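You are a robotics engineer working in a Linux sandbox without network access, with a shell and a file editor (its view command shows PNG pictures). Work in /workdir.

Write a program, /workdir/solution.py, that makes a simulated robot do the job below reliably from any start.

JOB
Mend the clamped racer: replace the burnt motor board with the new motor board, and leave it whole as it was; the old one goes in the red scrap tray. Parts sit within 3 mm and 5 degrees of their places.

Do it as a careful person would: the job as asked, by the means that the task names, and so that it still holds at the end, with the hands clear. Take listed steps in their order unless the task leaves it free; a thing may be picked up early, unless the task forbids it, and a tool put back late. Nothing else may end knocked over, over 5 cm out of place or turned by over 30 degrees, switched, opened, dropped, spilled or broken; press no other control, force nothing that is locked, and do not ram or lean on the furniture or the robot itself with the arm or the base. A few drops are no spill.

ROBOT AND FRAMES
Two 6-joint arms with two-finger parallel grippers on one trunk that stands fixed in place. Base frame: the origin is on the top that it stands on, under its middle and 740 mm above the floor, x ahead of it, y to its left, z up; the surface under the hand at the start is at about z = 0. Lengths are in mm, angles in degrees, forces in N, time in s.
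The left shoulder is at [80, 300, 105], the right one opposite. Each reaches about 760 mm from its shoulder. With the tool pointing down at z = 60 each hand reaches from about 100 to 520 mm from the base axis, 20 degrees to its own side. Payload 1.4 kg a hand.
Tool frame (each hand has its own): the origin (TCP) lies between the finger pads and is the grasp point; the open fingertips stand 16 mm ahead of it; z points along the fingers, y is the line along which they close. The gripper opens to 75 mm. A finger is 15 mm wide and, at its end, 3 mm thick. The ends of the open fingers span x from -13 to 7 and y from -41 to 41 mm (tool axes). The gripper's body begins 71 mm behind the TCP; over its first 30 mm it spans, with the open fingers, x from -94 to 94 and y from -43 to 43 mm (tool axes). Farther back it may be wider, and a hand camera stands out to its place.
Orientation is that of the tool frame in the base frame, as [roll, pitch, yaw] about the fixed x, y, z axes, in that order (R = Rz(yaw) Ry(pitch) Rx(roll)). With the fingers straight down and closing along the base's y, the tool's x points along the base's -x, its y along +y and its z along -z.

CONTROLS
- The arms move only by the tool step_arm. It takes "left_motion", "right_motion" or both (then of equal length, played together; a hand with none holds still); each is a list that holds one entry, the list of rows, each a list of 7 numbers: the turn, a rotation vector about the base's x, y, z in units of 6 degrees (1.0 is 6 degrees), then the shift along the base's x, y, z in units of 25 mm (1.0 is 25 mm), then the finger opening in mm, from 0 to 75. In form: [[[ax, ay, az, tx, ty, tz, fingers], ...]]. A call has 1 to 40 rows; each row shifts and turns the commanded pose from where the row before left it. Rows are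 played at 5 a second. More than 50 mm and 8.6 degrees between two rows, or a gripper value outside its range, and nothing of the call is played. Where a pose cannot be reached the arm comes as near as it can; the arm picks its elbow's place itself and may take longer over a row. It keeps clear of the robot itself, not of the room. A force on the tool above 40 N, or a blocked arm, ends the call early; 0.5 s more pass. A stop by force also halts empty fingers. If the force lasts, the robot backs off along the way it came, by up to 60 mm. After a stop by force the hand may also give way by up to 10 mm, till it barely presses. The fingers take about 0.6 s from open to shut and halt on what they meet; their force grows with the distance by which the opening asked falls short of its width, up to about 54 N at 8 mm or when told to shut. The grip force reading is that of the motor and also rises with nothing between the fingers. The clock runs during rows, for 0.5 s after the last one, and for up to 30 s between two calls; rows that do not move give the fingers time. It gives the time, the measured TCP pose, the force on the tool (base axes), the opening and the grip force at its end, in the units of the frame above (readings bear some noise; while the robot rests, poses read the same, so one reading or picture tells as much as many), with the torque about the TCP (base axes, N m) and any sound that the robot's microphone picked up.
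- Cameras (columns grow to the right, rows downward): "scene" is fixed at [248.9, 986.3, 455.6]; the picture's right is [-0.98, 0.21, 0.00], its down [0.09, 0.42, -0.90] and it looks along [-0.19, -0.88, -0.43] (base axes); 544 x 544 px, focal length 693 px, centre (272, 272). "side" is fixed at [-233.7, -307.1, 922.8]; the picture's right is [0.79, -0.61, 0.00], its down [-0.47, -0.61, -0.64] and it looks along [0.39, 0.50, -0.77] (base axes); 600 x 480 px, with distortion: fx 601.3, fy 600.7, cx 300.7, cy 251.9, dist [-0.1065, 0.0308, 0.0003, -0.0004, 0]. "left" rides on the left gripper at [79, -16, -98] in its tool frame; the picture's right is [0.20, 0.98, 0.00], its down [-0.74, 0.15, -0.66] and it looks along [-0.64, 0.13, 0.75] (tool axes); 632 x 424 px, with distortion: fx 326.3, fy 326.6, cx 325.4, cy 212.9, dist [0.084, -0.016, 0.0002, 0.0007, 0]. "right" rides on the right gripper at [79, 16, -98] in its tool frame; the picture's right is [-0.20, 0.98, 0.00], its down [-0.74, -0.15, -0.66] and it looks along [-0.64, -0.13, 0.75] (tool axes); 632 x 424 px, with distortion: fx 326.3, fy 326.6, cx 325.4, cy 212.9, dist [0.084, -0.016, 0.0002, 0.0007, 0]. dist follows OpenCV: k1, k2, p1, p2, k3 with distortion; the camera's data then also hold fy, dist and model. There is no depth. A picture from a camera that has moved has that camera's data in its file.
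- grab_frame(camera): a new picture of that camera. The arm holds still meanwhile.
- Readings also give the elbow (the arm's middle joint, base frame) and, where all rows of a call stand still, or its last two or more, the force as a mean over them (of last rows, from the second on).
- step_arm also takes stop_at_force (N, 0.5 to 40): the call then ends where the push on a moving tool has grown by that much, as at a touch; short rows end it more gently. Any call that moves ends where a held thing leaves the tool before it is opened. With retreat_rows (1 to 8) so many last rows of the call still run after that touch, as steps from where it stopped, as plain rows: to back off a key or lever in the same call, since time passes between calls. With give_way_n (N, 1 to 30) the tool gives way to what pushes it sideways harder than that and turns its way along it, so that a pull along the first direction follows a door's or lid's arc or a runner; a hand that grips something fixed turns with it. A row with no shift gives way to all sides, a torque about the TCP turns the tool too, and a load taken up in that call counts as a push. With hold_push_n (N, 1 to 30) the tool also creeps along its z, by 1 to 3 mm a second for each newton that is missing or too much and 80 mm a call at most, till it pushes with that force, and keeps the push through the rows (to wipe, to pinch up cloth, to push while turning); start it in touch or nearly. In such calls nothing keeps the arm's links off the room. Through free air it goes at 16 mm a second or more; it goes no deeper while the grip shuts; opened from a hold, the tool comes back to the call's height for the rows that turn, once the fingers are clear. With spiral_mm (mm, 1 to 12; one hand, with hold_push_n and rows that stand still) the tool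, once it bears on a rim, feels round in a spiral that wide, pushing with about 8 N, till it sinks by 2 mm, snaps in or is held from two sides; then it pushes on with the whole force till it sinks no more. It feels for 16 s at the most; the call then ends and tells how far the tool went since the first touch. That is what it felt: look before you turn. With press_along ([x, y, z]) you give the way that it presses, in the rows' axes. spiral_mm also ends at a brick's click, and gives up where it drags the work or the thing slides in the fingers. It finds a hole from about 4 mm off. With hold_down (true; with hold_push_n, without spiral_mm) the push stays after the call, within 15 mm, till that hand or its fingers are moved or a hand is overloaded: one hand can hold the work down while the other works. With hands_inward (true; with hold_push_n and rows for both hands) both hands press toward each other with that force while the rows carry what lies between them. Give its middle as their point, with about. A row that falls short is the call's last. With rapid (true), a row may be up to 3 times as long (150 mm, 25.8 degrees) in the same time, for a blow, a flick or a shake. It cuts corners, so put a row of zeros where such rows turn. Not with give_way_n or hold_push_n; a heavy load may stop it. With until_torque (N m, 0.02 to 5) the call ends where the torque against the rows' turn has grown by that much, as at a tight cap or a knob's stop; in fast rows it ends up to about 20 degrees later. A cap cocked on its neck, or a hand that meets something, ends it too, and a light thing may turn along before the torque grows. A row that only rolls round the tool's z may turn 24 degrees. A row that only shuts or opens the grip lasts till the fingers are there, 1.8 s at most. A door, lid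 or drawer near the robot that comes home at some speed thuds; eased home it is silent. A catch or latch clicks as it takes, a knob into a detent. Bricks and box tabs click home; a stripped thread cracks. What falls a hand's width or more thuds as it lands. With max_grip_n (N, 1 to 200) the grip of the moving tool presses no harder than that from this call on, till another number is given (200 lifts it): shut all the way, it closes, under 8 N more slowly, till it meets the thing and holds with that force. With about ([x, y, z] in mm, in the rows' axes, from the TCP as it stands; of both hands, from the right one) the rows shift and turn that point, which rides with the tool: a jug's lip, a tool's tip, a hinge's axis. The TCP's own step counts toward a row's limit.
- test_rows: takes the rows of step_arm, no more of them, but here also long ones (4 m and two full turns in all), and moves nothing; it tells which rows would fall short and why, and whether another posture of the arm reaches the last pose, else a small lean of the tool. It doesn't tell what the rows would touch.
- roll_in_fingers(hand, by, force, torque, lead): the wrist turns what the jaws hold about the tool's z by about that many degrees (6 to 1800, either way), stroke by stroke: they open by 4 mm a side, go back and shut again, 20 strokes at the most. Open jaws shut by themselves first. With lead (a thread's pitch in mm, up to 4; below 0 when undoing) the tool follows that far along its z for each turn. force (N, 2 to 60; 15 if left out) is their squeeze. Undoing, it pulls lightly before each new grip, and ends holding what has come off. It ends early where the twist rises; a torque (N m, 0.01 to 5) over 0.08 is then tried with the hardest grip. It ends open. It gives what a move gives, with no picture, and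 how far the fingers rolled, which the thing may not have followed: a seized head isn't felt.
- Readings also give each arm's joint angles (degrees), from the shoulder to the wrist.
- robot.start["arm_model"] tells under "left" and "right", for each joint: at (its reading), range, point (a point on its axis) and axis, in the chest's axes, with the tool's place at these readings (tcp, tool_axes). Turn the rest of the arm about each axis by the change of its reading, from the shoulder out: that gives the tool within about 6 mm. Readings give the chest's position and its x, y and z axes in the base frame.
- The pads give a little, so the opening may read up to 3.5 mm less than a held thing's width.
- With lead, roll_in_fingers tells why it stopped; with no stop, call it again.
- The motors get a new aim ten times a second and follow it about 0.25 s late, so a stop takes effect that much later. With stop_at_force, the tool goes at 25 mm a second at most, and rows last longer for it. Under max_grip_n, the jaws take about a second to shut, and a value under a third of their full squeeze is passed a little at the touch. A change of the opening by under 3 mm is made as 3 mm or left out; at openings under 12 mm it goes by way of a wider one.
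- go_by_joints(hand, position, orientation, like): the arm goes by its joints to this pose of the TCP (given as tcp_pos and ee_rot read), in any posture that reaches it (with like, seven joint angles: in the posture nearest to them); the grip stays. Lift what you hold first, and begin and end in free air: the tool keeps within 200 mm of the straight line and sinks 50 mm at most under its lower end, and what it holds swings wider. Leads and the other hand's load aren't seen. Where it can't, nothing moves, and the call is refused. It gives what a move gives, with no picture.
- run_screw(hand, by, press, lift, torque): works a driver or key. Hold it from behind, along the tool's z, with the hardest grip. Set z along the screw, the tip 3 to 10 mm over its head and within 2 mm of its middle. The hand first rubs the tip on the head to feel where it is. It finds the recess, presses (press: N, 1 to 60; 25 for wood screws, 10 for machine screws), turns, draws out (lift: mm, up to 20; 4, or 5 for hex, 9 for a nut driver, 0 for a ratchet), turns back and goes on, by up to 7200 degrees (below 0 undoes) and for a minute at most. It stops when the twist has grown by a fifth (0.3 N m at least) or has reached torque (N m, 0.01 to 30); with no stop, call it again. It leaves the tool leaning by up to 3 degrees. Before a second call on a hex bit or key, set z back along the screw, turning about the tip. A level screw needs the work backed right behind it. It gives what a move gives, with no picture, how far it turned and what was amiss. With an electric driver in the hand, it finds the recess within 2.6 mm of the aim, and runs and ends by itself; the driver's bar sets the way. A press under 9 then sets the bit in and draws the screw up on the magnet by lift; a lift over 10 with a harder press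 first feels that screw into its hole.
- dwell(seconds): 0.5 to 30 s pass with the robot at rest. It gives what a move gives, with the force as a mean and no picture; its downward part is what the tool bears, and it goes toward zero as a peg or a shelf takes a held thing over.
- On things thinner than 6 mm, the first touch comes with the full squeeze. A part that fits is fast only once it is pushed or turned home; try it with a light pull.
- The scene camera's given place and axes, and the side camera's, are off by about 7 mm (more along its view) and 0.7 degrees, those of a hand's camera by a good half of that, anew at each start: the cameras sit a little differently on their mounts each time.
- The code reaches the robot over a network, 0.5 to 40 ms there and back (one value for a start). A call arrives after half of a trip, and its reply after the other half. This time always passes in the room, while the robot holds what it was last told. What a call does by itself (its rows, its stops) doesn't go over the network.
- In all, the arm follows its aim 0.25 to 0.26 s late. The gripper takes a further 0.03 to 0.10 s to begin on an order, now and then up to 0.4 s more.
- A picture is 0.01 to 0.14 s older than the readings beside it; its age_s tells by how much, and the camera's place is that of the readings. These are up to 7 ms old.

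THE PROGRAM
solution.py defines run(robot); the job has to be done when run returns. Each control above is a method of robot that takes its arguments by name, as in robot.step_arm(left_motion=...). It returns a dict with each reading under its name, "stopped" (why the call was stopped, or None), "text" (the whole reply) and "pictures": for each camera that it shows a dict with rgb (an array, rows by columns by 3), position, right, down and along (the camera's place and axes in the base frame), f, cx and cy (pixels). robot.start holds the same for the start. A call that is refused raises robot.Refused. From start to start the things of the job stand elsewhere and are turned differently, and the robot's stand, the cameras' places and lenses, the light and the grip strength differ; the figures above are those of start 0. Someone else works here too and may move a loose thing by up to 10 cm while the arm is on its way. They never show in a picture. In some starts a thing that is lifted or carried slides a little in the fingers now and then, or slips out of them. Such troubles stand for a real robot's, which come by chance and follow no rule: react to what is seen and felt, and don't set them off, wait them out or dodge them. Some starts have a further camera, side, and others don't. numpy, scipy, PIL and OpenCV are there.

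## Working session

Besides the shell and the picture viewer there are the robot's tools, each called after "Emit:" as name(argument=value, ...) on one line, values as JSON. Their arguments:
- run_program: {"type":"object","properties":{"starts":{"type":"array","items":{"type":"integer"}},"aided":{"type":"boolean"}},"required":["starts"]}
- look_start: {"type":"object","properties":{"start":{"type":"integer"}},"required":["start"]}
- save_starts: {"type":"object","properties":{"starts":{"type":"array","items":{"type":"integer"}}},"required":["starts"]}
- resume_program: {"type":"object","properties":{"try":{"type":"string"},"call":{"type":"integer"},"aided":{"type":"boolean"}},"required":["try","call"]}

Start 0 reads:
time_s: 0.0
left_tcp_pos: [304.7, 296.6, 132.3]
left_ee_rot: [-179.7, -0.9, -179.9]
left_wrist_force: [-0.4, 0.5, -0.2]
left_moment: [0.0, 0.0, -0.04]
left_finger_gap: 74.9
left_gripper_force: 0.0
left_joint angles: [0.5, 4.3, 0.0, 98.6, 77.9, 89.7, 0.6]
left_elbow: [100.0, 300.0, 368.1]
right_tcp_pos: [397.2, -295.6, 120.7]
right_ee_rot: [179.7, -1.7, 179.8]
right_wrist_force: [-0.4, -0.3, -0.5]
right_moment: [-0.02, -0.01, -0.04]
right_finger_gap: 74.9
right_gripper_force: 0.1
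right_joint angles: [0.5, 26.2, 0.0, 73.5, 81.9, 89.6, 0.7]
right_elbow: [196.9, -298.9, 341.9]
chest position: [0.0, -0.0, 105.1]
chest axes: [[1.0, 0.0, 0.0], [0.0, 1.0, 0.0], [0.0, 0.0, 1.0]]
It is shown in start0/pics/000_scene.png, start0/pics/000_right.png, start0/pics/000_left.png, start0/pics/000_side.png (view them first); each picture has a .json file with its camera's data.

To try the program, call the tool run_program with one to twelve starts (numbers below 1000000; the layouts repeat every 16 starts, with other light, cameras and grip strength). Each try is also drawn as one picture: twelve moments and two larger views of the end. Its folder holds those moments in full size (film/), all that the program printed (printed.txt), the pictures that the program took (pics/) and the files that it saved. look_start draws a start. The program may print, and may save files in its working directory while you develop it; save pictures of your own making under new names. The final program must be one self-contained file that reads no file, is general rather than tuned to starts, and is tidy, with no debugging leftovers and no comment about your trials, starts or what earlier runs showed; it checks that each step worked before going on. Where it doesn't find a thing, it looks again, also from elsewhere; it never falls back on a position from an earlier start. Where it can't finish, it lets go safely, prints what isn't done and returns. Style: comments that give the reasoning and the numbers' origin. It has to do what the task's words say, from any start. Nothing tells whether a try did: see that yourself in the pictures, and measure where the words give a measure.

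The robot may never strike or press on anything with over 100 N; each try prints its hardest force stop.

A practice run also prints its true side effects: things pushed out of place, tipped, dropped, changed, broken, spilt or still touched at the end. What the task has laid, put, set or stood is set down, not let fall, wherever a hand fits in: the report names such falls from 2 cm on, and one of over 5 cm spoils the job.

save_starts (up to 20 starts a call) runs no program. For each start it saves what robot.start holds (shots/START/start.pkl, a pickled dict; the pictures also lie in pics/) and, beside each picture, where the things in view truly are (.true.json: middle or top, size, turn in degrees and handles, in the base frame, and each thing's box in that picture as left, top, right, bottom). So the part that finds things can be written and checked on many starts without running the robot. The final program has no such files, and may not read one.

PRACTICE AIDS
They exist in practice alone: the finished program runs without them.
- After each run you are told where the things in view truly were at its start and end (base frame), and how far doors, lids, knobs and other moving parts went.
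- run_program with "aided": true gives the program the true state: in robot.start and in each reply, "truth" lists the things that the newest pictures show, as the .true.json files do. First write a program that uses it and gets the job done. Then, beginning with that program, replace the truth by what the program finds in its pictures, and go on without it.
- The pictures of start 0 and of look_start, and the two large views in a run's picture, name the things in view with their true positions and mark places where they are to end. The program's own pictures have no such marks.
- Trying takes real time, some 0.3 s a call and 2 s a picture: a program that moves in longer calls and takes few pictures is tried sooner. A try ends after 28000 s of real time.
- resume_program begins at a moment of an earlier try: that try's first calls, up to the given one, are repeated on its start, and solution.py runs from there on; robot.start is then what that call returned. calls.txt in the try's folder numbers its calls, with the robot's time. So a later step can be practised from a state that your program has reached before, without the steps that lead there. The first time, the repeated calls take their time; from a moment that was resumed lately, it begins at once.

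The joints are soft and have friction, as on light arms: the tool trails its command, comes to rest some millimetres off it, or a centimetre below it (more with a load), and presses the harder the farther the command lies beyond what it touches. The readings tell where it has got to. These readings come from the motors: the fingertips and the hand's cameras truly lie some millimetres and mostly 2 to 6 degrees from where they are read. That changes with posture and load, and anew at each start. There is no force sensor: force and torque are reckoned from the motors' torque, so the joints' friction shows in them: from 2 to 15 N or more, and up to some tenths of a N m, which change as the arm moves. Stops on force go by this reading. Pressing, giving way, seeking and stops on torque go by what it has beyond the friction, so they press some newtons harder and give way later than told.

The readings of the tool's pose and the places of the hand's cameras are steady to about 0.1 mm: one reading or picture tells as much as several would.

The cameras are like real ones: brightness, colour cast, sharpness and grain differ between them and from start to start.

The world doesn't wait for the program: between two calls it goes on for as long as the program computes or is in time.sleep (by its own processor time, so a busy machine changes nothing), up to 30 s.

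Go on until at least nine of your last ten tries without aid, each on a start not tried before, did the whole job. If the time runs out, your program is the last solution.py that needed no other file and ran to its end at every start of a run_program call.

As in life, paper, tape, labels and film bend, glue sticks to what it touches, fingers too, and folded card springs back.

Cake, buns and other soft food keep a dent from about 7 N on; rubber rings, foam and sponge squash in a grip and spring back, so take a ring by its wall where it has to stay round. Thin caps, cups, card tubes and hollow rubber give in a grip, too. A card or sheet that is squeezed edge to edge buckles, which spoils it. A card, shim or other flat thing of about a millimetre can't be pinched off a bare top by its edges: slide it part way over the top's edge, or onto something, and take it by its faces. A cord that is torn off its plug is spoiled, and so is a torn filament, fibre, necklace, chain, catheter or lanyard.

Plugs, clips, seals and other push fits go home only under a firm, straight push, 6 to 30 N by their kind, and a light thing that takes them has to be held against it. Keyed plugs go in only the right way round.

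```bash
cd /workdir; ls -laR . | head -50; nproc; free -g; python3 -V; cat start0/pics/*.json
```

```text
.:
total 16
drwxr-xr-x  4 agent agent 4096 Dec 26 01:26 .
drwxr-xr-x 22 root  root  4096 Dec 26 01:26 ..
drwxr-xr-x  2 agent agent 4096 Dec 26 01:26 pics
drwxr-xr-x  3 agent agent 4096 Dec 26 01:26 start0

./pics:
total 8
drwxr-xr-x 2 agent agent 4096 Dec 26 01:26 .
drwxr-xr-x 4 agent agent 4096 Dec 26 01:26 ..

./start0:
total 12
drwxr-xr-x 3 agent agent 4096 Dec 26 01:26 .
drwxr-xr-x 4 agent agent 4096 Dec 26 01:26 ..
drwxr-xr-x 2 agent agent 4096 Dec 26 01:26 pics

./start0/pics:
total 1496
drwxr-xr-x 2 agent agent   4096 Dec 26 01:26 .
drwxr-xr-x 3 agent agent   4096 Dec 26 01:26 ..
-rw-r--r-- 1 agent agent    270 Jan  1  1970 000_left.json
-rw-r--r-- 1 agent agent 375625 Jan  1  1970 000_left.png
-rw-r--r-- 1 agent agent    273 Jan  1  1970 000_right.json
-rw-r--r-- 1 agent agent 353533 Jan  1  1970 000_right.png
-rw-r--r-- 1 agent agent    194 Jan  1  1970 000_scene.json
-rw-r--r-- 1 agent agent 354018 Jan  1  1970 000_scene.png
-rw-r--r-- 1 agent agent    275 Jan  1  1970 000_side.json
-rw-r--r-- 1 agent agent 414734 Jan  1  1970 000_side.png
2
               total        used        free      shared  buff/cache   available
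Mem:               3           0           3           0           0           3
Swap:              0           0           0
Python 3.13.15
{"position": [228.3, 280.1, 231.8], "right": [-0.2024, 0.9793, 0.0003], "down": [0.7489, 0.1545, 0.6443], "along": [0.631, 0.1306, -0.7648], "f": 326.3, "cx": 325.4, "cy": 212.9, "fy": 326.6, "dist": [0.084, -0.016, 0.0002, 0.0007, 0], "model": "radial", "age_s": 0.044}{"position": [321.2, -279.8, 220.7], "right": [0.2083, 0.9781, 0.0019], "down": [0.7569, -0.1624, 0.6331], "along": [0.6195, -0.1305, -0.7741], "f": 326.3, "cx": 325.4, "cy": 212.9, "fy": 326.6, "dist": [0.084, -0.016, 0.0002, 0.0007, 0], "model": "radial", "age_s": 0.026}{"position": [248.9, 986.3, 455.6], "right": [-0.9776, 0.2106, 0.0], "down": [0.0903, 0.419, -0.9035], "along": [-0.1903, -0.8832, -0.4286], "f": 692.6, "cx": 272.0, "cy": 272.0, "age_s": 0.082}{"position": [-233.7, -307.1, 922.8], "right": [0.7913, -0.6114, 0.0], "down": [-0.4721, -0.6109, -0.6355], "along": [0.3886, 0.5029, -0.7721], "f": 601.3, "cx": 300.7, "cy": 251.9, "fy": 600.7, "dist": [-0.1065, 0.0308, 0.0003, -0.0004, 0], "model": "radial", "age_s": 0.11}
```

View /workdir/start0/pics/000_scene.png

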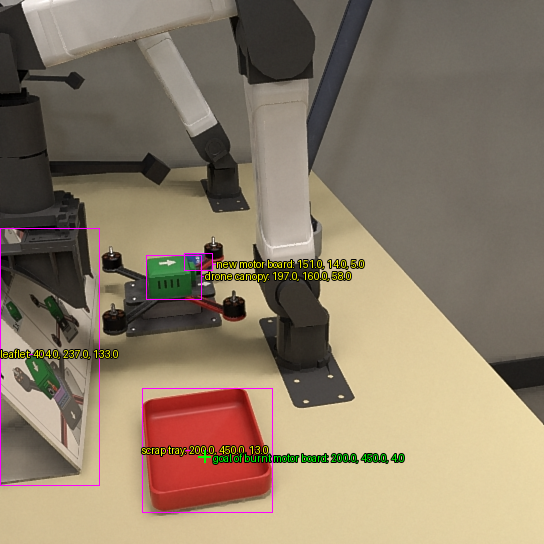

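View /workdir/start0/pics/000_right.png

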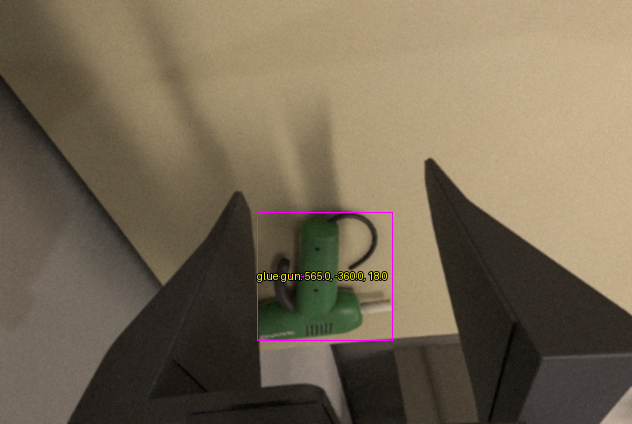

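View /workdir/start0/pics/000_left.png

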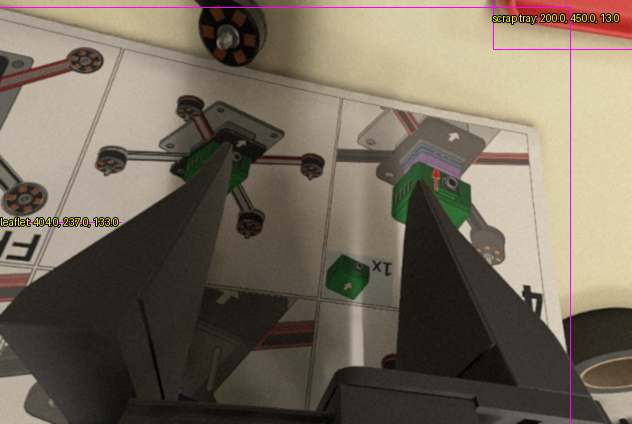

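View /workdir/start0/pics/000_side.png

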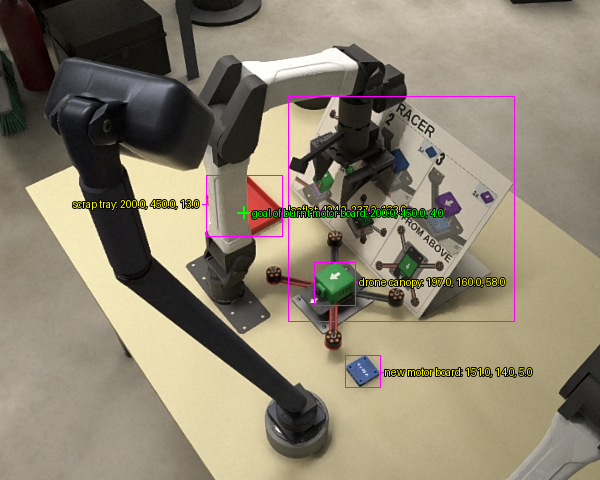

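Emit:
save_starts(starts=[0,1,2,3,4,5,6,7,8,9,10,11,12,13,14,15])

```text
shots/0: start.pkl, pics/000_scene.true.json, pics/000_right.true.json, pics/000_left.true.json, pics/000_side.true.json
shots/1: start.pkl, pics/000_scene.true.json, pics/000_right.true.json, pics/000_left.true.json, pics/000_side.true.json
shots/2: start.pkl, pics/000_scene.true.json, pics/000_right.true.json, pics/000_left.true.json, pics/000_side.true.json
shots/3: start.pkl, pics/000_scene.true.json, pics/000_right.true.json, pics/000_left.true.json, pics/000_side.true.json
shots/4: start.pkl, pics/000_scene.true.json, pics/000_right.true.json, pics/000_left.true.json, pics/000_side.true.json
shots/5: start.pkl, pics/000_scene.true.json, pics/000_right.true.json, pics/000_left.true.json, pics/000_side.true.json
shots/6: start.pkl, pics/000_scene.true.json, pics/000_right.true.json, pics/000_left.true.json, pics/000_side.true.json
shots/7: start.pkl, pics/000_scene.true.json, pics/000_right.true.json, pics/000_left.true.json, pics/000_side.true.json
shots/8: start.pkl, pics/000_scene.true.json, pics/000_right.true.json, pics/000_left.true.json, pics/000_side.true.json
shots/9: start.pkl, pics/000_scene.true.json, pics/000_right.true.json, pics/000_left.true.json, pics/000_side.true.json
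shots/10: start.pkl, pics/000_scene.true.json, pics/000_right.true.json, pics/000_left.true.json, pics/000_side.true.json
shots/11: start.pkl, pics/000_scene.true.json, pics/000_right.true.json, pics/000_left.true.json, pics/000_side.true.json
shots/12: start.pkl, pics/000_scene.true.json, pics/000_right.true.json, pics/000_left.true.json, pics/000_side.true.json
shots/13: start.pkl, pics/000_scene.true.json, pics/000_right.true.json, pics/000_left.true.json, pics/000_side.true.json
shots/14: start.pkl, pics/000_scene.true.json, pics/000_right.true.json, pics/000_left.true.json, pics/000_side.true.json
shots/15: start.pkl, pics/000_scene.true.json, pics/000_right.true.json, pics/000_left.true.json, pics/000_side.true.json
```

```bash
cd /workdir; ls shots/0 shots/0/pics; cat shots/0/pics/*.true.json; python3 -c "
import pickle,pprint
d=pickle.load(open('shots/0/start.pkl','rb'))
for k,v in d.items():
    if k=='pictures':
        for c,p in v.items(): print(c,{a:(b.shape if a=='rgb' else b) for a,b in p.items()})
    else: print(k); pprint.pprint(v,width=200)
"; pip list 2>/dev/null
```

```text
shots/0:
pics
start.pkl

shots/0/pics:
000_left.json
000_left.png
000_left.true.json
000_right.json
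000_right.png
000_right.true.json
000_scene.json
000_scene.png
000_scene.true.json
000_side.json
000_side.png
000_side.true.json
{"time_s": 0.0, "things": [{"name": "new motor board", "centre": [151.0, 14.0, 5.0], "size": [42.0, 42.0, 10.0], "yaw": -95.0, "tilt": 0, "foot_top_z": [0.0, 10.0]}, {"name": "drone canopy", "centre": [197.0, 160.0, 58.0], "size": [54.0, 70.0, 36.0], "yaw": -90.0, "tilt": 0, "foot_top_z": [40.0, 76.0]}, {"name": "red scrap tray", "top": [200.0, 450.0, 4.0], "size": [124.0, 94.0], "yaw": -90.0}, {"name": "leaflet", "centre": [404.0, 237.0, 133.0], "size": [420.0, 193.0, 265.0], "yaw": -92.0, "tilt": 0, "foot_top_z": [0.0, 265.0], "box": [-10, 7, 570, 437]}, {"name": "glue gun", "centre": [565.0, -360.0, 18.0], "size": [185.0, 143.0, 35.0], "yaw": -86.0, "tilt": 0, "foot_top_z": [0.0, 35.0], "handles": [[542.0, -327.0, 16.0]]}, {"name": "scrap tray", "centre": [200.0, 450.0, 13.0], "size": [140.0, 110.0, 25.0], "yaw": -90.0, "tilt": 0, "foot_top_z": [0.0, 25.0], "box": [493, -11, 662, 49]}]}{"time_s": 0.0, "things": [{"name": "new motor board", "centre": [151.0, 14.0, 5.0], "size": [42.0, 42.0, 10.0], "yaw": -95.0, "tilt": 0, "foot_top_z": [0.0, 10.0]}, {"name": "drone canopy", "centre": [197.0, 160.0, 58.0], "size": [54.0, 70.0, 36.0], "yaw": -90.0, "tilt": 0, "foot_top_z": [40.0, 76.0]}, {"name": "red scrap tray", "top": [200.0, 450.0, 4.0], "size": [124.0, 94.0], "yaw": -90.0}, {"name": "leaflet", "centre": [404.0, 237.0, 133.0], "size": [420.0, 193.0, 265.0], "yaw": -92.0, "tilt": 0, "foot_top_z": [0.0, 265.0]}, {"name": "glue gun", "centre": [565.0, -360.0, 18.0], "size": [185.0, 143.0, 35.0], "yaw": -86.0, "tilt": 0, "foot_top_z": [0.0, 35.0], "handles": [[542.0, -327.0, 16.0]], "box": [257, 212, 392, 340]}, {"name": "scrap tray", "centre":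 [200.0, 450.0, 13.0], "size": [140.0, 110.0, 25.0], "yaw": -90.0, "tilt": 0, "foot_top_z": [0.0, 25.0]}]}{"time_s": 0.0, "things": [{"name": "new motor board", "centre": [151.0, 14.0, 5.0], "size": [42.0, 42.0, 10.0], "yaw": -95.0, "tilt": 0, "foot_top_z": [0.0, 10.0], "box": [184, 253, 212, 270]}, {"name": "drone canopy", "centre": [197.0, 160.0, 58.0], "size": [54.0, 70.0, 36.0], "yaw": -90.0, "tilt": 0, "foot_top_z": [40.0, 76.0], "box": [146, 255, 201, 299]}, {"name": "red scrap tray", "top": [200.0, 450.0, 4.0], "size": [124.0, 94.0], "yaw": -90.0}, {"name": "leaflet", "centre": [404.0, 237.0, 133.0], "size": [420.0, 193.0, 265.0], "yaw": -92.0, "tilt": 0, "foot_top_z": [0.0, 265.0], "box": [0, 228, 99, 485]}, {"name": "glue gun", "centre": [565.0, -360.0, 18.0], "size": [185.0, 143.0, 35.0], "yaw": -86.0, "tilt": 0, "foot_top_z": [0.0, 35.0], "handles": [[542.0, -327.0, 16.0]]}, {"name": "scrap tray", "centre": [200.0, 450.0, 13.0], "size": [140.0, 110.0, 25.0], "yaw": -90.0, "tilt": 0, "foot_top_z": [0.0, 25.0], "box": [142, 388, 272, 512]}]}{"time_s": 0.0, "things": [{"name": "new motor board", "centre": [151.0, 14.0, 5.0], "size": [42.0, 42.0, 10.0], "yaw": -95.0, "tilt": 0, "foot_top_z": [0.0, 10.0], "box": [345, 355, 380, 387]}, {"name": "drone canopy", "centre": [197.0, 160.0, 58.0], "size": [54.0, 70.0, 36.0], "yaw": -90.0, "tilt": 0, "foot_top_z": [40.0, 76.0], "box": [314, 262, 355, 305]}, {"name": "red scrap tray", "top": [200.0, 450.0, 4.0], "size": [124.0, 94.0], "yaw": -90.0}, {"name": "leaflet", "centre": [404.0, 237.0, 133.0], "size": [420.0, 193.0, 265.0], "yaw": -92.0, "tilt": 0, "foot_top_z": [0.0, 265.0], "box": [288, 96, 514, 321]}, {"name": "glue gun", "centre": [565.0, -360.0, 18.0], "size": [185.0, 143.0, 35.0], "yaw": -86.0, "tilt": 0, "foot_top_z":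 [0.0, 35.0], "handles": [[542.0, -327.0, 16.0]]}, {"name": "scrap tray", "centre": [200.0, 450.0, 13.0], "size": [140.0, 110.0, 25.0], "yaw": -90.0, "tilt": 0, "foot_top_z": [0.0, 25.0], "box": [206, 175, 282, 236]}]}stopped
None
text
('time_s: 0.0\n'
 'left_tcp_pos: [304.7, 296.6, 132.3]\n'
 'left_ee_rot: [-179.7, -0.9, -179.9]\n'
 'left_wrist_force: [-0.4, 0.5, -0.2]\n'
 'left_moment: [0.0, 0.0, -0.04]\n'
 'left_finger_gap: 74.9\n'
 'left_gripper_force: 0.0\n'
 'left_joint angles: [0.5, 4.3, 0.0, 98.6, 77.9, 89.7, 0.6]\n'
 'left_elbow: [100.0, 300.0, 368.1]\n'
 'right_tcp_pos: [397.2, -295.6, 120.7]\n'
 'right_ee_rot: [179.7, -1.7, 179.8]\n'
 'right_wrist_force: [-0.4, -0.3, -0.5]\n'
 'right_moment: [-0.02, -0.01, -0.04]\n'
 'right_finger_gap: 74.9\n'
 'right_gripper_force: 0.1\n'
 'right_joint angles: [0.5, 26.2, 0.0, 73.5, 81.9, 89.6, 0.7]\n'
 'right_elbow: [196.9, -298.9, 341.9]\n'
 'chest position: [0.0, -0.0, 105.1]\n'
 'chest axes: [[1.0, 0.0, 0.0], [0.0, 1.0, 0.0], [0.0, 0.0, 1.0]]')
time_s
0.0
left_tcp_pos
[304.7, 296.6, 132.3]
left_ee_rot
[-179.7, -0.9, -179.9]
left_wrist_force
[-0.4, 0.5, -0.2]
left_moment
[0.0, 0.0, -0.04]
left_finger_gap
74.9
left_gripper_force
0.0
left_joint angles
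[0.5, 4.3, 0.0, 98.6, 77.9, 89.7, 0.6]
left_elbow
[100.0, 300.0, 368.1]
right_tcp_pos
[397.2, -295.6, 120.7]
right_ee_rot
[179.7, -1.7, 179.8]
right_wrist_force
[-0.4, -0.3, -0.5]
right_moment
[-0.02, -0.01, -0.04]
right_finger_gap
74.9
right_gripper_force
0.1
right_joint angles
[0.5, 26.2, 0.0, 73.5, 81.9, 89.6, 0.7]
right_elbow
[196.9, -298.9, 341.9]
chest position
[0.0, -0.0, 105.1]
chest axes
[[1.0, 0.0, 0.0], [0.0, 1.0, 0.0], [0.0, 0.0, 1.0]]
scene {'position': array([248.9, 986.3, 455.6]), 'right': array([-0.9776,  0.2106,  0.    ]), 'down': array([ 0.0903,  0.419 , -0.9035]), 'along': array([-0.1903, -0.8832, -0.4286]), 'f': 692.6, 'cx': 272.0, 'cy': 272.0, 'age_s': 0.082, 'rgb': (544, 544, 3)}
right {'position': array([ 321.2, -279.8,  220.7]), 'right': array([0.2083, 0.9781, 0.0019]), 'down': array([ 0.7569, -0.1624,  0.6331]), 'along': array([ 0.6195, -0.1305, -0.7741]), 'f': 326.3, 'cx': 325.4, 'cy': 212.9, 'fy': 326.6, 'dist': array([ 0.084 , -0.016 ,  0.0002,  0.0007,  0.    ]), 'model': 'radial', 'age_s': 0.026, 'rgb': (424, 632, 3)}
left {'position': array([228.3, 280.1, 231.8]), 'right': array([-2.024e-01,  9.793e-01,  3.000e-04]), 'down': array([0.7489, 0.1545, 0.6443]), 'along': array([ 0.631 ,  0.1306, -0.7648]), 'f': 326.3, 'cx': 325.4, 'cy': 212.9, 'fy': 326.6, 'dist': array([ 0.084 , -0.016 ,  0.0002,  0.0007,  0.    ]), 'model': 'radial', 'age_s': 0.044, 'rgb': (424, 632, 3)}
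side {'position': array([-233.7, -307.1,  922.8]), 'right': array([ 0.7913, -0.6114,  0.    ]), 'down': array([-0.4721, -0.6109, -0.6355]), 'along': array([ 0.3886,  0.5029, -0.7721]), 'f': 601.3, 'cx': 300.7, 'cy': 251.9, 'fy': 600.7, 'dist': array([-0.1065,  0.0308,  0.0003, -0.0004,  0.    ]), 'model': 'radial', 'age_s': 0.11, 'rgb': (480, 600, 3)}
arm_model
{'left': {'at': [0.51, 4.33, 0.0, 98.64, 77.89, 89.72, 0.6],
          'axis': [[0.0, 0.0, -1.0], [0.0089, 1.0, 0.0], [0.0, 0.0, 0.0], [0.0089, 1.0, 0.0], [0.0089, 1.0, 0.0], [0.9999, -0.0089, -0.015], [0.015, 0.0048, 0.9999]],
          'point': [[60.0, 300.0, -40.9], [80.0, 299.8, 0.0], [80.0, 299.8, 0.0], [99.9, 299.6, 263.3], [352.2, 297.4, 266.8], [390.5, 297.1, 192.2], [350.5, 297.2, 157.5]],
          'range': [[-148.0, 173.0], [-88.0, 118.0], [0.0, 0.0], [2.0, 175.0], [-88.0, 88.0], [2.0, 178.0], [-118.0, 118.0]],
          'slides': [False, False, False, False, False, False, False],
          'tcp': [304.6, 296.5, 27.1],
          'tool_axes': [[-0.9999, -0.0016, 0.015], [-0.0016, 1.0, -0.0048], [-0.015, -0.0048, -0.9999]]},
 'right': {'at': [0.47, 26.21, 0.0, 73.54, 81.9, 89.64, 0.67],
           'axis': [[0.0, 0.0, 1.0], [-0.0081, 1.0, 0.0], [0.0, 0.0, 0.0], [-0.0081, 1.0, 0.0], [-0.0081, 1.0, 0.0], [-0.9996, -0.0081, 0.0288], [-0.0288, 0.006, -0.9996]],
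           'point': [[60.0, -300.0, -40.9], [80.0, -299.8, 0.0], [80.0, -299.8, 0.0], [196.6, -298.9, 236.9], [448.2, -296.8, 254.6], [485.5, -296.5, 179.5], [445.0, -296.7, 145.3]],
           'range': [[-148.0, 173.0], [-88.0, 118.0], [0.0, 0.0], [2.0, 175.0], [-88.0, 88.0], [2.0, 178.0], [-118.0, 118.0]],
           'slides': [False, False, False, False, False, False, False],
           'tcp': [397.3, -295.7, 15.6],
           'tool_axes': [[-0.9996, 0.0035, 0.0288], [0.0037, 1.0, 0.0059], [-0.0288, 0.006, -0.9996]]}}
```

```bash
cd /workdir; python3 -c "
import pickle,json,glob
import numpy as np
from PIL import Image
for s in range(16):
    d=pickle.load(open(f'shots/{s}/start.pkl','rb'))
    t=json.load(open(f'shots/{s}/pics/000_scene.true.json'))
    print(s, d['left_tcp_pos'],d['right_tcp_pos'],d['chest position'], list(d['pictures']), d['pictures']['scene']['position'], d['pictures'].get('side',{}).get('position'))
    for th in t['things']: print('    ',th['name'],th.get('centre',th.get('top')),th['size'],th['yaw'])
for cam in ['scene','side','left','right']:
  for k in range(2):
    ims=[]
    for s in range(8*k,8*k+8):
        d=pickle.load(open(f'shots/{s}/start.pkl','rb'))
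        if cam in d['pictures']:
            ims.append(d['pictures'][cam]['rgb'])
    h=max(i.shape[0] for i in ims);w=max(i.shape[1] for i in ims)
    M=np.zeros((h*3,w*3,3),np.uint8)
    for i,im in enumerate(ims): M[i//3*h:i//3*h+im.shape[0],i%3*w:i%3*w+im.shape[1]]=im
    Image.fromarray(M).save(f'/tmp/m_{cam}{k}.png')
"; python3 -c "import cv2,scipy,numpy;print(cv2.__version__,scipy.__version__,numpy.__version__)"; python3 -c "import matplotlib" ; python3 -c "import torch"; which gcc cc g++
```

```text
0 [304.7, 296.6, 132.3] [397.2, -295.6, 120.7] [0.0, -0.0, 105.1] ['scene', 'right', 'left', 'side'] [248.9 986.3 455.6] [-233.7 -307.1  922.8]
     new motor board [151.0, 14.0, 5.0] [42.0, 42.0, 10.0] -95.0
     drone canopy [197.0, 160.0, 58.0] [54.0, 70.0, 36.0] -90.0
     red scrap tray [200.0, 450.0, 4.0] [124.0, 94.0] -90.0
     leaflet [404.0, 237.0, 133.0] [420.0, 193.0, 265.0] -92.0
     glue gun [565.0, -360.0, 18.0] [185.0, 143.0, 35.0] -86.0
     scrap tray [200.0, 450.0, 13.0] [140.0, 110.0, 25.0] -90.0
1 [305.5, 296.6, 119.2] [397.7, -295.8, 120.8] [0.1, -0.1, 105.1] ['scene', 'right', 'left', 'side'] [-482.1  999.4  563.1] [-113.1  -48.3  995.3]
     new motor board [197.0, -140.0, 5.0] [42.0, 42.0, 10.0] 102.0
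     drone canopy [197.0, 60.0, 58.0] [54.0, 70.0, 36.0] -90.0
     red scrap tray [200.0, 350.0, 4.0] [124.0, 94.0] -90.0
     scrap tray [200.0, 350.0, 13.0] [140.0, 110.0, 25.0] -90.0
     glue gun [565.0, -460.0, 18.0] [185.0, 143.0, 35.0] -86.0
     leaflet [495.0, 112.0, 133.0] [420.0, 193.0, 265.0] -81.0
     duct tape [565.0, 580.0, 24.0] [115.0, 115.0, 48.0] -94.0
2 [397.7, 296.1, 109.2] [397.1, -296.5, 120.7] [0.2, -0.1, 104.9] ['scene', 'right', 'left', 'side'] [-141.7 1298.3  505.2] [-259.9  405.  1352.2]
     new motor board [101.0, -67.0, 5.0] [42.0, 42.0, 10.0] -115.0
     drone canopy [197.0, 160.0, 58.0] [54.0, 70.0, 36.0] -90.0
     red scrap tray [200.0, 450.0, 4.0] [124.0, 94.0] -90.0
     leaflet [541.0, 255.0, 133.0] [420.0, 193.0, 265.0] -99.0
     glue gun [565.0, -360.0, 18.0] [185.0, 143.0, 35.0] -86.0
     scrap tray [200.0, 450.0, 13.0] [140.0, 110.0, 25.0] -90.0
     duct tape [565.0, 680.0, 24.0] [115.0, 115.0, 48.0] -94.0
3 [398.1, 295.7, 117.7] [398.0, -296.7, 120.7] [0.1, -0.0, 105.2] ['scene', 'right', 'left', 'side'] [-481.9 -431.6  444. ] [ 330.1 -106.4 1054.7]
     new motor board [244.0, -164.0, 5.0] [42.0, 42.0, 10.0] 82.0
     drone canopy [197.0, 60.0, 58.0] [54.0, 70.0, 36.0] -90.0
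     red scrap tray [200.0, 350.0, 4.0] [124.0, 94.0] -90.0
     leaflet [499.0, 157.0, 133.0] [420.0, 193.0, 265.0] -109.0
     scrap tray [200.0, 350.0, 13.0] [140.0, 110.0, 25.0] -90.0
     glue gun [565.0, -460.0, 18.0] [185.0, 143.0, 35.0] -86.0
     duct tape [565.0, 580.0, 24.0] [115.0, 115.0, 48.0] -94.0
4 [386.3, 221.4, 134.0] [399.4, -296.4, 127.3] [-0.1, -0.0, 105.0] ['scene', 'right', 'left', 'side'] [-610.5 1356.9  786.1] [ -27.5  -93.4 1033.3]
     new motor board [168.0, -59.0, 5.0] [42.0, 42.0, 10.0] -96.0
     drone canopy [197.0, 60.0, 58.0] [54.0, 70.0, 36.0] -90.0
     red scrap tray [200.0, 350.0, 4.0] [124.0, 94.0] -90.0
     leaflet [496.0, 31.0, 133.0] [420.0, 193.0, 265.0] -86.0
     scrap tray [200.0, 350.0, 13.0] [140.0, 110.0, 25.0] -90.0
     glue gun [565.0, -460.0, 18.0] [185.0, 143.0, 35.0] -86.0
     duct tape [565.0, 580.0, 24.0] [115.0, 115.0, 48.0] -94.0
5 [307.4, 296.1, 117.1] [396.9, -296.2, 120.7] [0.1, 0.0, 105.0] ['scene', 'right', 'left', 'side'] [364.4 901.7 329.3] [-182.4  -87.1  999.8]
     new motor board [126.0, -192.0, 5.0] [42.0, 42.0, 10.0] -30.0
     drone canopy [247.0, 60.0, 58.0] [54.0, 70.0, 36.0] -90.0
     red scrap tray [250.0, 350.0, 4.0] [124.0, 94.0] -90.0
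     scrap tray [250.0, 350.0, 13.0] [140.0, 110.0, 25.0] -90.0
     leaflet [505.0, 179.0, 133.0] [420.0, 193.0, 265.0] -86.0
     glue gun [615.0, -460.0, 18.0] [185.0, 143.0, 35.0] -86.0
     duct tape [615.0, 580.0, 24.0] [115.0, 115.0, 48.0] -94.0
6 [396.8, 295.8, 118.2] [396.7, -295.7, 123.3] [0.2, -0.0, 105.2] ['scene', 'right', 'left', 'side'] [ 498.8 1235.6  378. ] [-145.8    1.6 1060.6]
     new motor board [67.0, -147.0, 5.0] [42.0, 42.0, 10.0] 74.0
     drone canopy [197.0, 60.0, 58.0] [54.0, 70.0, 36.0] -90.0
     red scrap tray [200.0, 350.0, 4.0] [124.0, 94.0] -90.0
     scrap tray [200.0, 350.0, 13.0] [140.0, 110.0, 25.0] -90.0
     glue gun [565.0, -460.0, 18.0] [185.0, 143.0, 35.0] -86.0
     leaflet [450.0, -11.0, 133.0] [420.0, 193.0, 265.0] -92.0
     duct tape [565.0, 580.0, 24.0] [115.0, 115.0, 48.0] -94.0
7 [301.9, 296.6, 144.7] [397.4, -295.6, 120.5] [-0.0, 0.1, 104.8] ['scene', 'right', 'left', 'side'] [-515.7  520.7  425.5] [ -93.3 -130.6  994. ]
     new motor board [161.0, -100.0, 5.0] [42.0, 42.0, 10.0] 120.0
     drone canopy [247.0, 60.0, 58.0] [54.0, 70.0, 36.0] -90.0
     red scrap tray [250.0, 350.0, 4.0] [124.0, 94.0] -90.0
     scrap tray [250.0, 350.0, 13.0] [140.0, 110.0, 25.0] -90.0
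     glue gun [615.0, -460.0, 18.0] [185.0, 143.0, 35.0] -86.0
     leaflet [499.0, 65.0, 133.0] [420.0, 193.0, 265.0] -76.0
8 [396.7, 295.8, 115.1] [396.9, -295.5, 120.5] [0.1, -0.2, 104.9] ['scene', 'right', 'left', 'side'] [172.9 871.7 458.4] [   9.1 -150.9  991.6]
     new motor board [242.0, -216.0, 5.0] [42.0, 42.0, 10.0] 87.0
     drone canopy [247.0, 60.0, 58.0] [54.0, 70.0, 36.0] -90.0
     red scrap tray [250.0, 350.0, 4.0] [124.0, 94.0] -90.0
     scrap tray [250.0, 350.0, 13.0] [140.0, 110.0, 25.0] -90.0
     leaflet [580.0, 153.0, 133.0] [420.0, 193.0, 265.0] -98.0
     glue gun [615.0, -460.0, 18.0] [185.0, 143.0, 35.0] -86.0
     duct tape [615.0, 580.0, 24.0] [115.0, 115.0, 48.0] -94.0
9 [396.6, 296.1, 114.8] [398.5, -296.0, 120.2] [0.0, 0.0, 105.1] ['scene', 'right', 'left', 'side'] [-548.  1015.6  439. ] [-10.7 343.4 997.3]
     new motor board [174.0, -63.0, 5.0] [42.0, 42.0, 10.0] 50.0
     drone canopy [197.0, 60.0, 58.0] [54.0, 70.0, 36.0] -90.0
     red scrap tray [200.0, 350.0, 4.0] [124.0, 94.0] -90.0
     scrap tray [200.0, 350.0, 13.0] [140.0, 110.0, 25.0] -90.0
     glue gun [565.0, -460.0, 18.0] [185.0, 143.0, 35.0] -86.0
     leaflet [492.0, 44.0, 133.0] [420.0, 193.0, 265.0] -97.0
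     duct tape [565.0, 580.0, 24.0] [115.0, 115.0, 48.0] -94.0
10 [395.1, 295.8, 115.2] [397.1, -295.7, 120.9] [0.0, 0.0, 105.1] ['scene', 'right', 'left', 'side'] [ 234.6 1012.9  326.9] [ -36.4  130.3 1434.6]
     new motor board [140.0, -126.0, 5.0] [42.0, 42.0, 10.0] -166.0
     drone canopy [247.0, 160.0, 58.0] [54.0, 70.0, 36.0] -90.0
     red scrap tray [250.0, 450.0, 4.0] [124.0, 94.0] -90.0
     leaflet [519.0, 266.0, 133.0] [420.0, 193.0, 265.0] -107.0
     scrap tray [250.0, 450.0, 13.0] [140.0, 110.0, 25.0] -90.0
     glue gun [615.0, -360.0, 18.0] [185.0, 143.0, 35.0] -86.0
11 [395.9, 295.6, 115.2] [396.7, -296.1, 120.5] [0.1, -0.0, 105.1] ['scene', 'right', 'left', 'side'] [-1439.2  1970.7  1186. ] [ -40.5   15.8 1015.2]
     new motor board [237.0, -88.0, 5.0] [42.0, 42.0, 10.0] -28.0
     drone canopy [197.0, 60.0, 58.0] [54.0, 70.0, 36.0] -90.0
     red scrap tray [200.0, 350.0, 4.0] [124.0, 94.0] -90.0
     scrap tray [200.0, 350.0, 13.0] [140.0, 110.0, 25.0] -90.0
     leaflet [524.0, -74.0, 133.0] [420.0, 193.0, 265.0] -83.0
     glue gun [565.0, -460.0, 18.0] [185.0, 143.0, 35.0] -86.0
     duct tape [565.0, 580.0, 24.0] [115.0, 115.0, 48.0] -94.0
12 [395.8, 295.8, 109.9] [398.1, -295.6, 119.8] [-0.0, 0.1, 104.9] ['scene', 'right', 'left', 'side'] [  73.8 1222.1  491.7] [ 205.3  -96.8 1038. ]
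     new motor board [234.0, -234.0, 5.0] [42.0, 42.0, 10.0] 115.0
     drone canopy [247.0, 60.0, 58.0] [54.0, 70.0, 36.0] -90.0
     red scrap tray [250.0, 350.0, 4.0] [124.0, 94.0] -90.0
     scrap tray [250.0, 350.0, 13.0] [140.0, 110.0, 25.0] -90.0
     leaflet [458.0, 20.0, 133.0] [420.0, 193.0, 265.0] -102.0
     glue gun [615.0, -460.0, 18.0] [185.0, 143.0, 35.0] -86.0
     duct tape [615.0, 580.0, 24.0] [115.0, 115.0, 48.0] -94.0
13 [397.3, 296.1, 118.9] [397.2, -295.8, 120.9] [0.1, -0.0, 105.1] ['scene', 'right', 'left', 'side'] [-391.5  561.5  444.8] [  67.3  -76.9 1011. ]
     new motor board [348.0, -209.0, 5.0] [42.0, 42.0, 10.0] -127.0
     drone canopy [247.0, 60.0, 58.0] [54.0, 70.0, 36.0] -90.0
     red scrap tray [250.0, 350.0, 4.0] [124.0, 94.0] -90.0
     scrap tray [250.0, 350.0, 13.0] [140.0, 110.0, 25.0] -90.0
     leaflet [542.0, 80.0, 133.0] [420.0, 193.0, 265.0] -78.0
     glue gun [615.0, -460.0, 18.0] [185.0, 143.0, 35.0] -86.0
     duct tape [615.0, 580.0, 24.0] [115.0, 115.0, 48.0] -94.0
14 [396.8, 295.2, 115.1] [397.3, -296.1, 120.7] [0.0, -0.1, 105.0] ['scene', 'right', 'left', 'side'] [-174.4  929.1  483.4] [-119.3  457.5 1393.6]
     new motor board [92.0, -108.0, 5.0] [42.0, 42.0, 10.0] -104.0
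     drone canopy [247.0, 160.0, 58.0] [54.0, 70.0, 36.0] -90.0
     red scrap tray [250.0, 450.0, 4.0] [124.0, 94.0] -90.0
     leaflet [535.0, 274.0, 133.0] [420.0, 193.0, 265.0] -93.0
     scrap tray [250.0, 450.0, 13.0] [140.0, 110.0, 25.0] -90.0
     glue gun [615.0, -360.0, 18.0] [185.0, 143.0, 35.0] -86.0
15 [398.7, 295.9, 120.2] [397.6, -296.1, 120.5] [0.2, 0.2, 105.1] ['scene', 'right', 'left', 'side'] [-474.4 1394.3  722.7] [-132.5  456.5  877.8]
     new motor board [133.0, -158.0, 5.0] [42.0, 42.0, 10.0] 69.0
     drone canopy [247.0, -140.0, 58.0] [54.0, 70.0, 36.0] -90.0
     red scrap tray [250.0, 150.0, 4.0] [124.0, 94.0] -90.0
     leaflet [504.0, -156.0, 133.0] [420.0, 193.0, 265.0] -86.0
     scrap tray [250.0, 150.0, 13.0] [140.0, 110.0, 25.0] -90.0
     duct tape [615.0, 380.0, 24.0] [115.0, 115.0, 48.0] -94.0
     glue gun [615.0, -660.0, 18.0] [185.0, 143.0, 35.0] -86.0
4.12.0 1.16.1 2.3.5Traceback (most recent call last):
  File "<string>", line 1, in <module>
    import matplotlib
ModuleNotFoundError: No module named 'matplotlib'
Traceback (most recent call last):
  File "<string>", line 1, in <module>
    import torch
ModuleNotFoundError: No module named 'torch'
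which: no gcc in (/usr/local/sbin:/usr/local/bin:/usr/sbin:/usr/bin:/sbin:/bin)
which: no cc in (/usr/local/sbin:/usr/local/bin:/usr/sbin:/usr/bin:/sbin:/bin)
which: no g++ in (/usr/local/sbin:/usr/local/bin:/usr/sbin:/usr/bin:/sbin:/bin)
```

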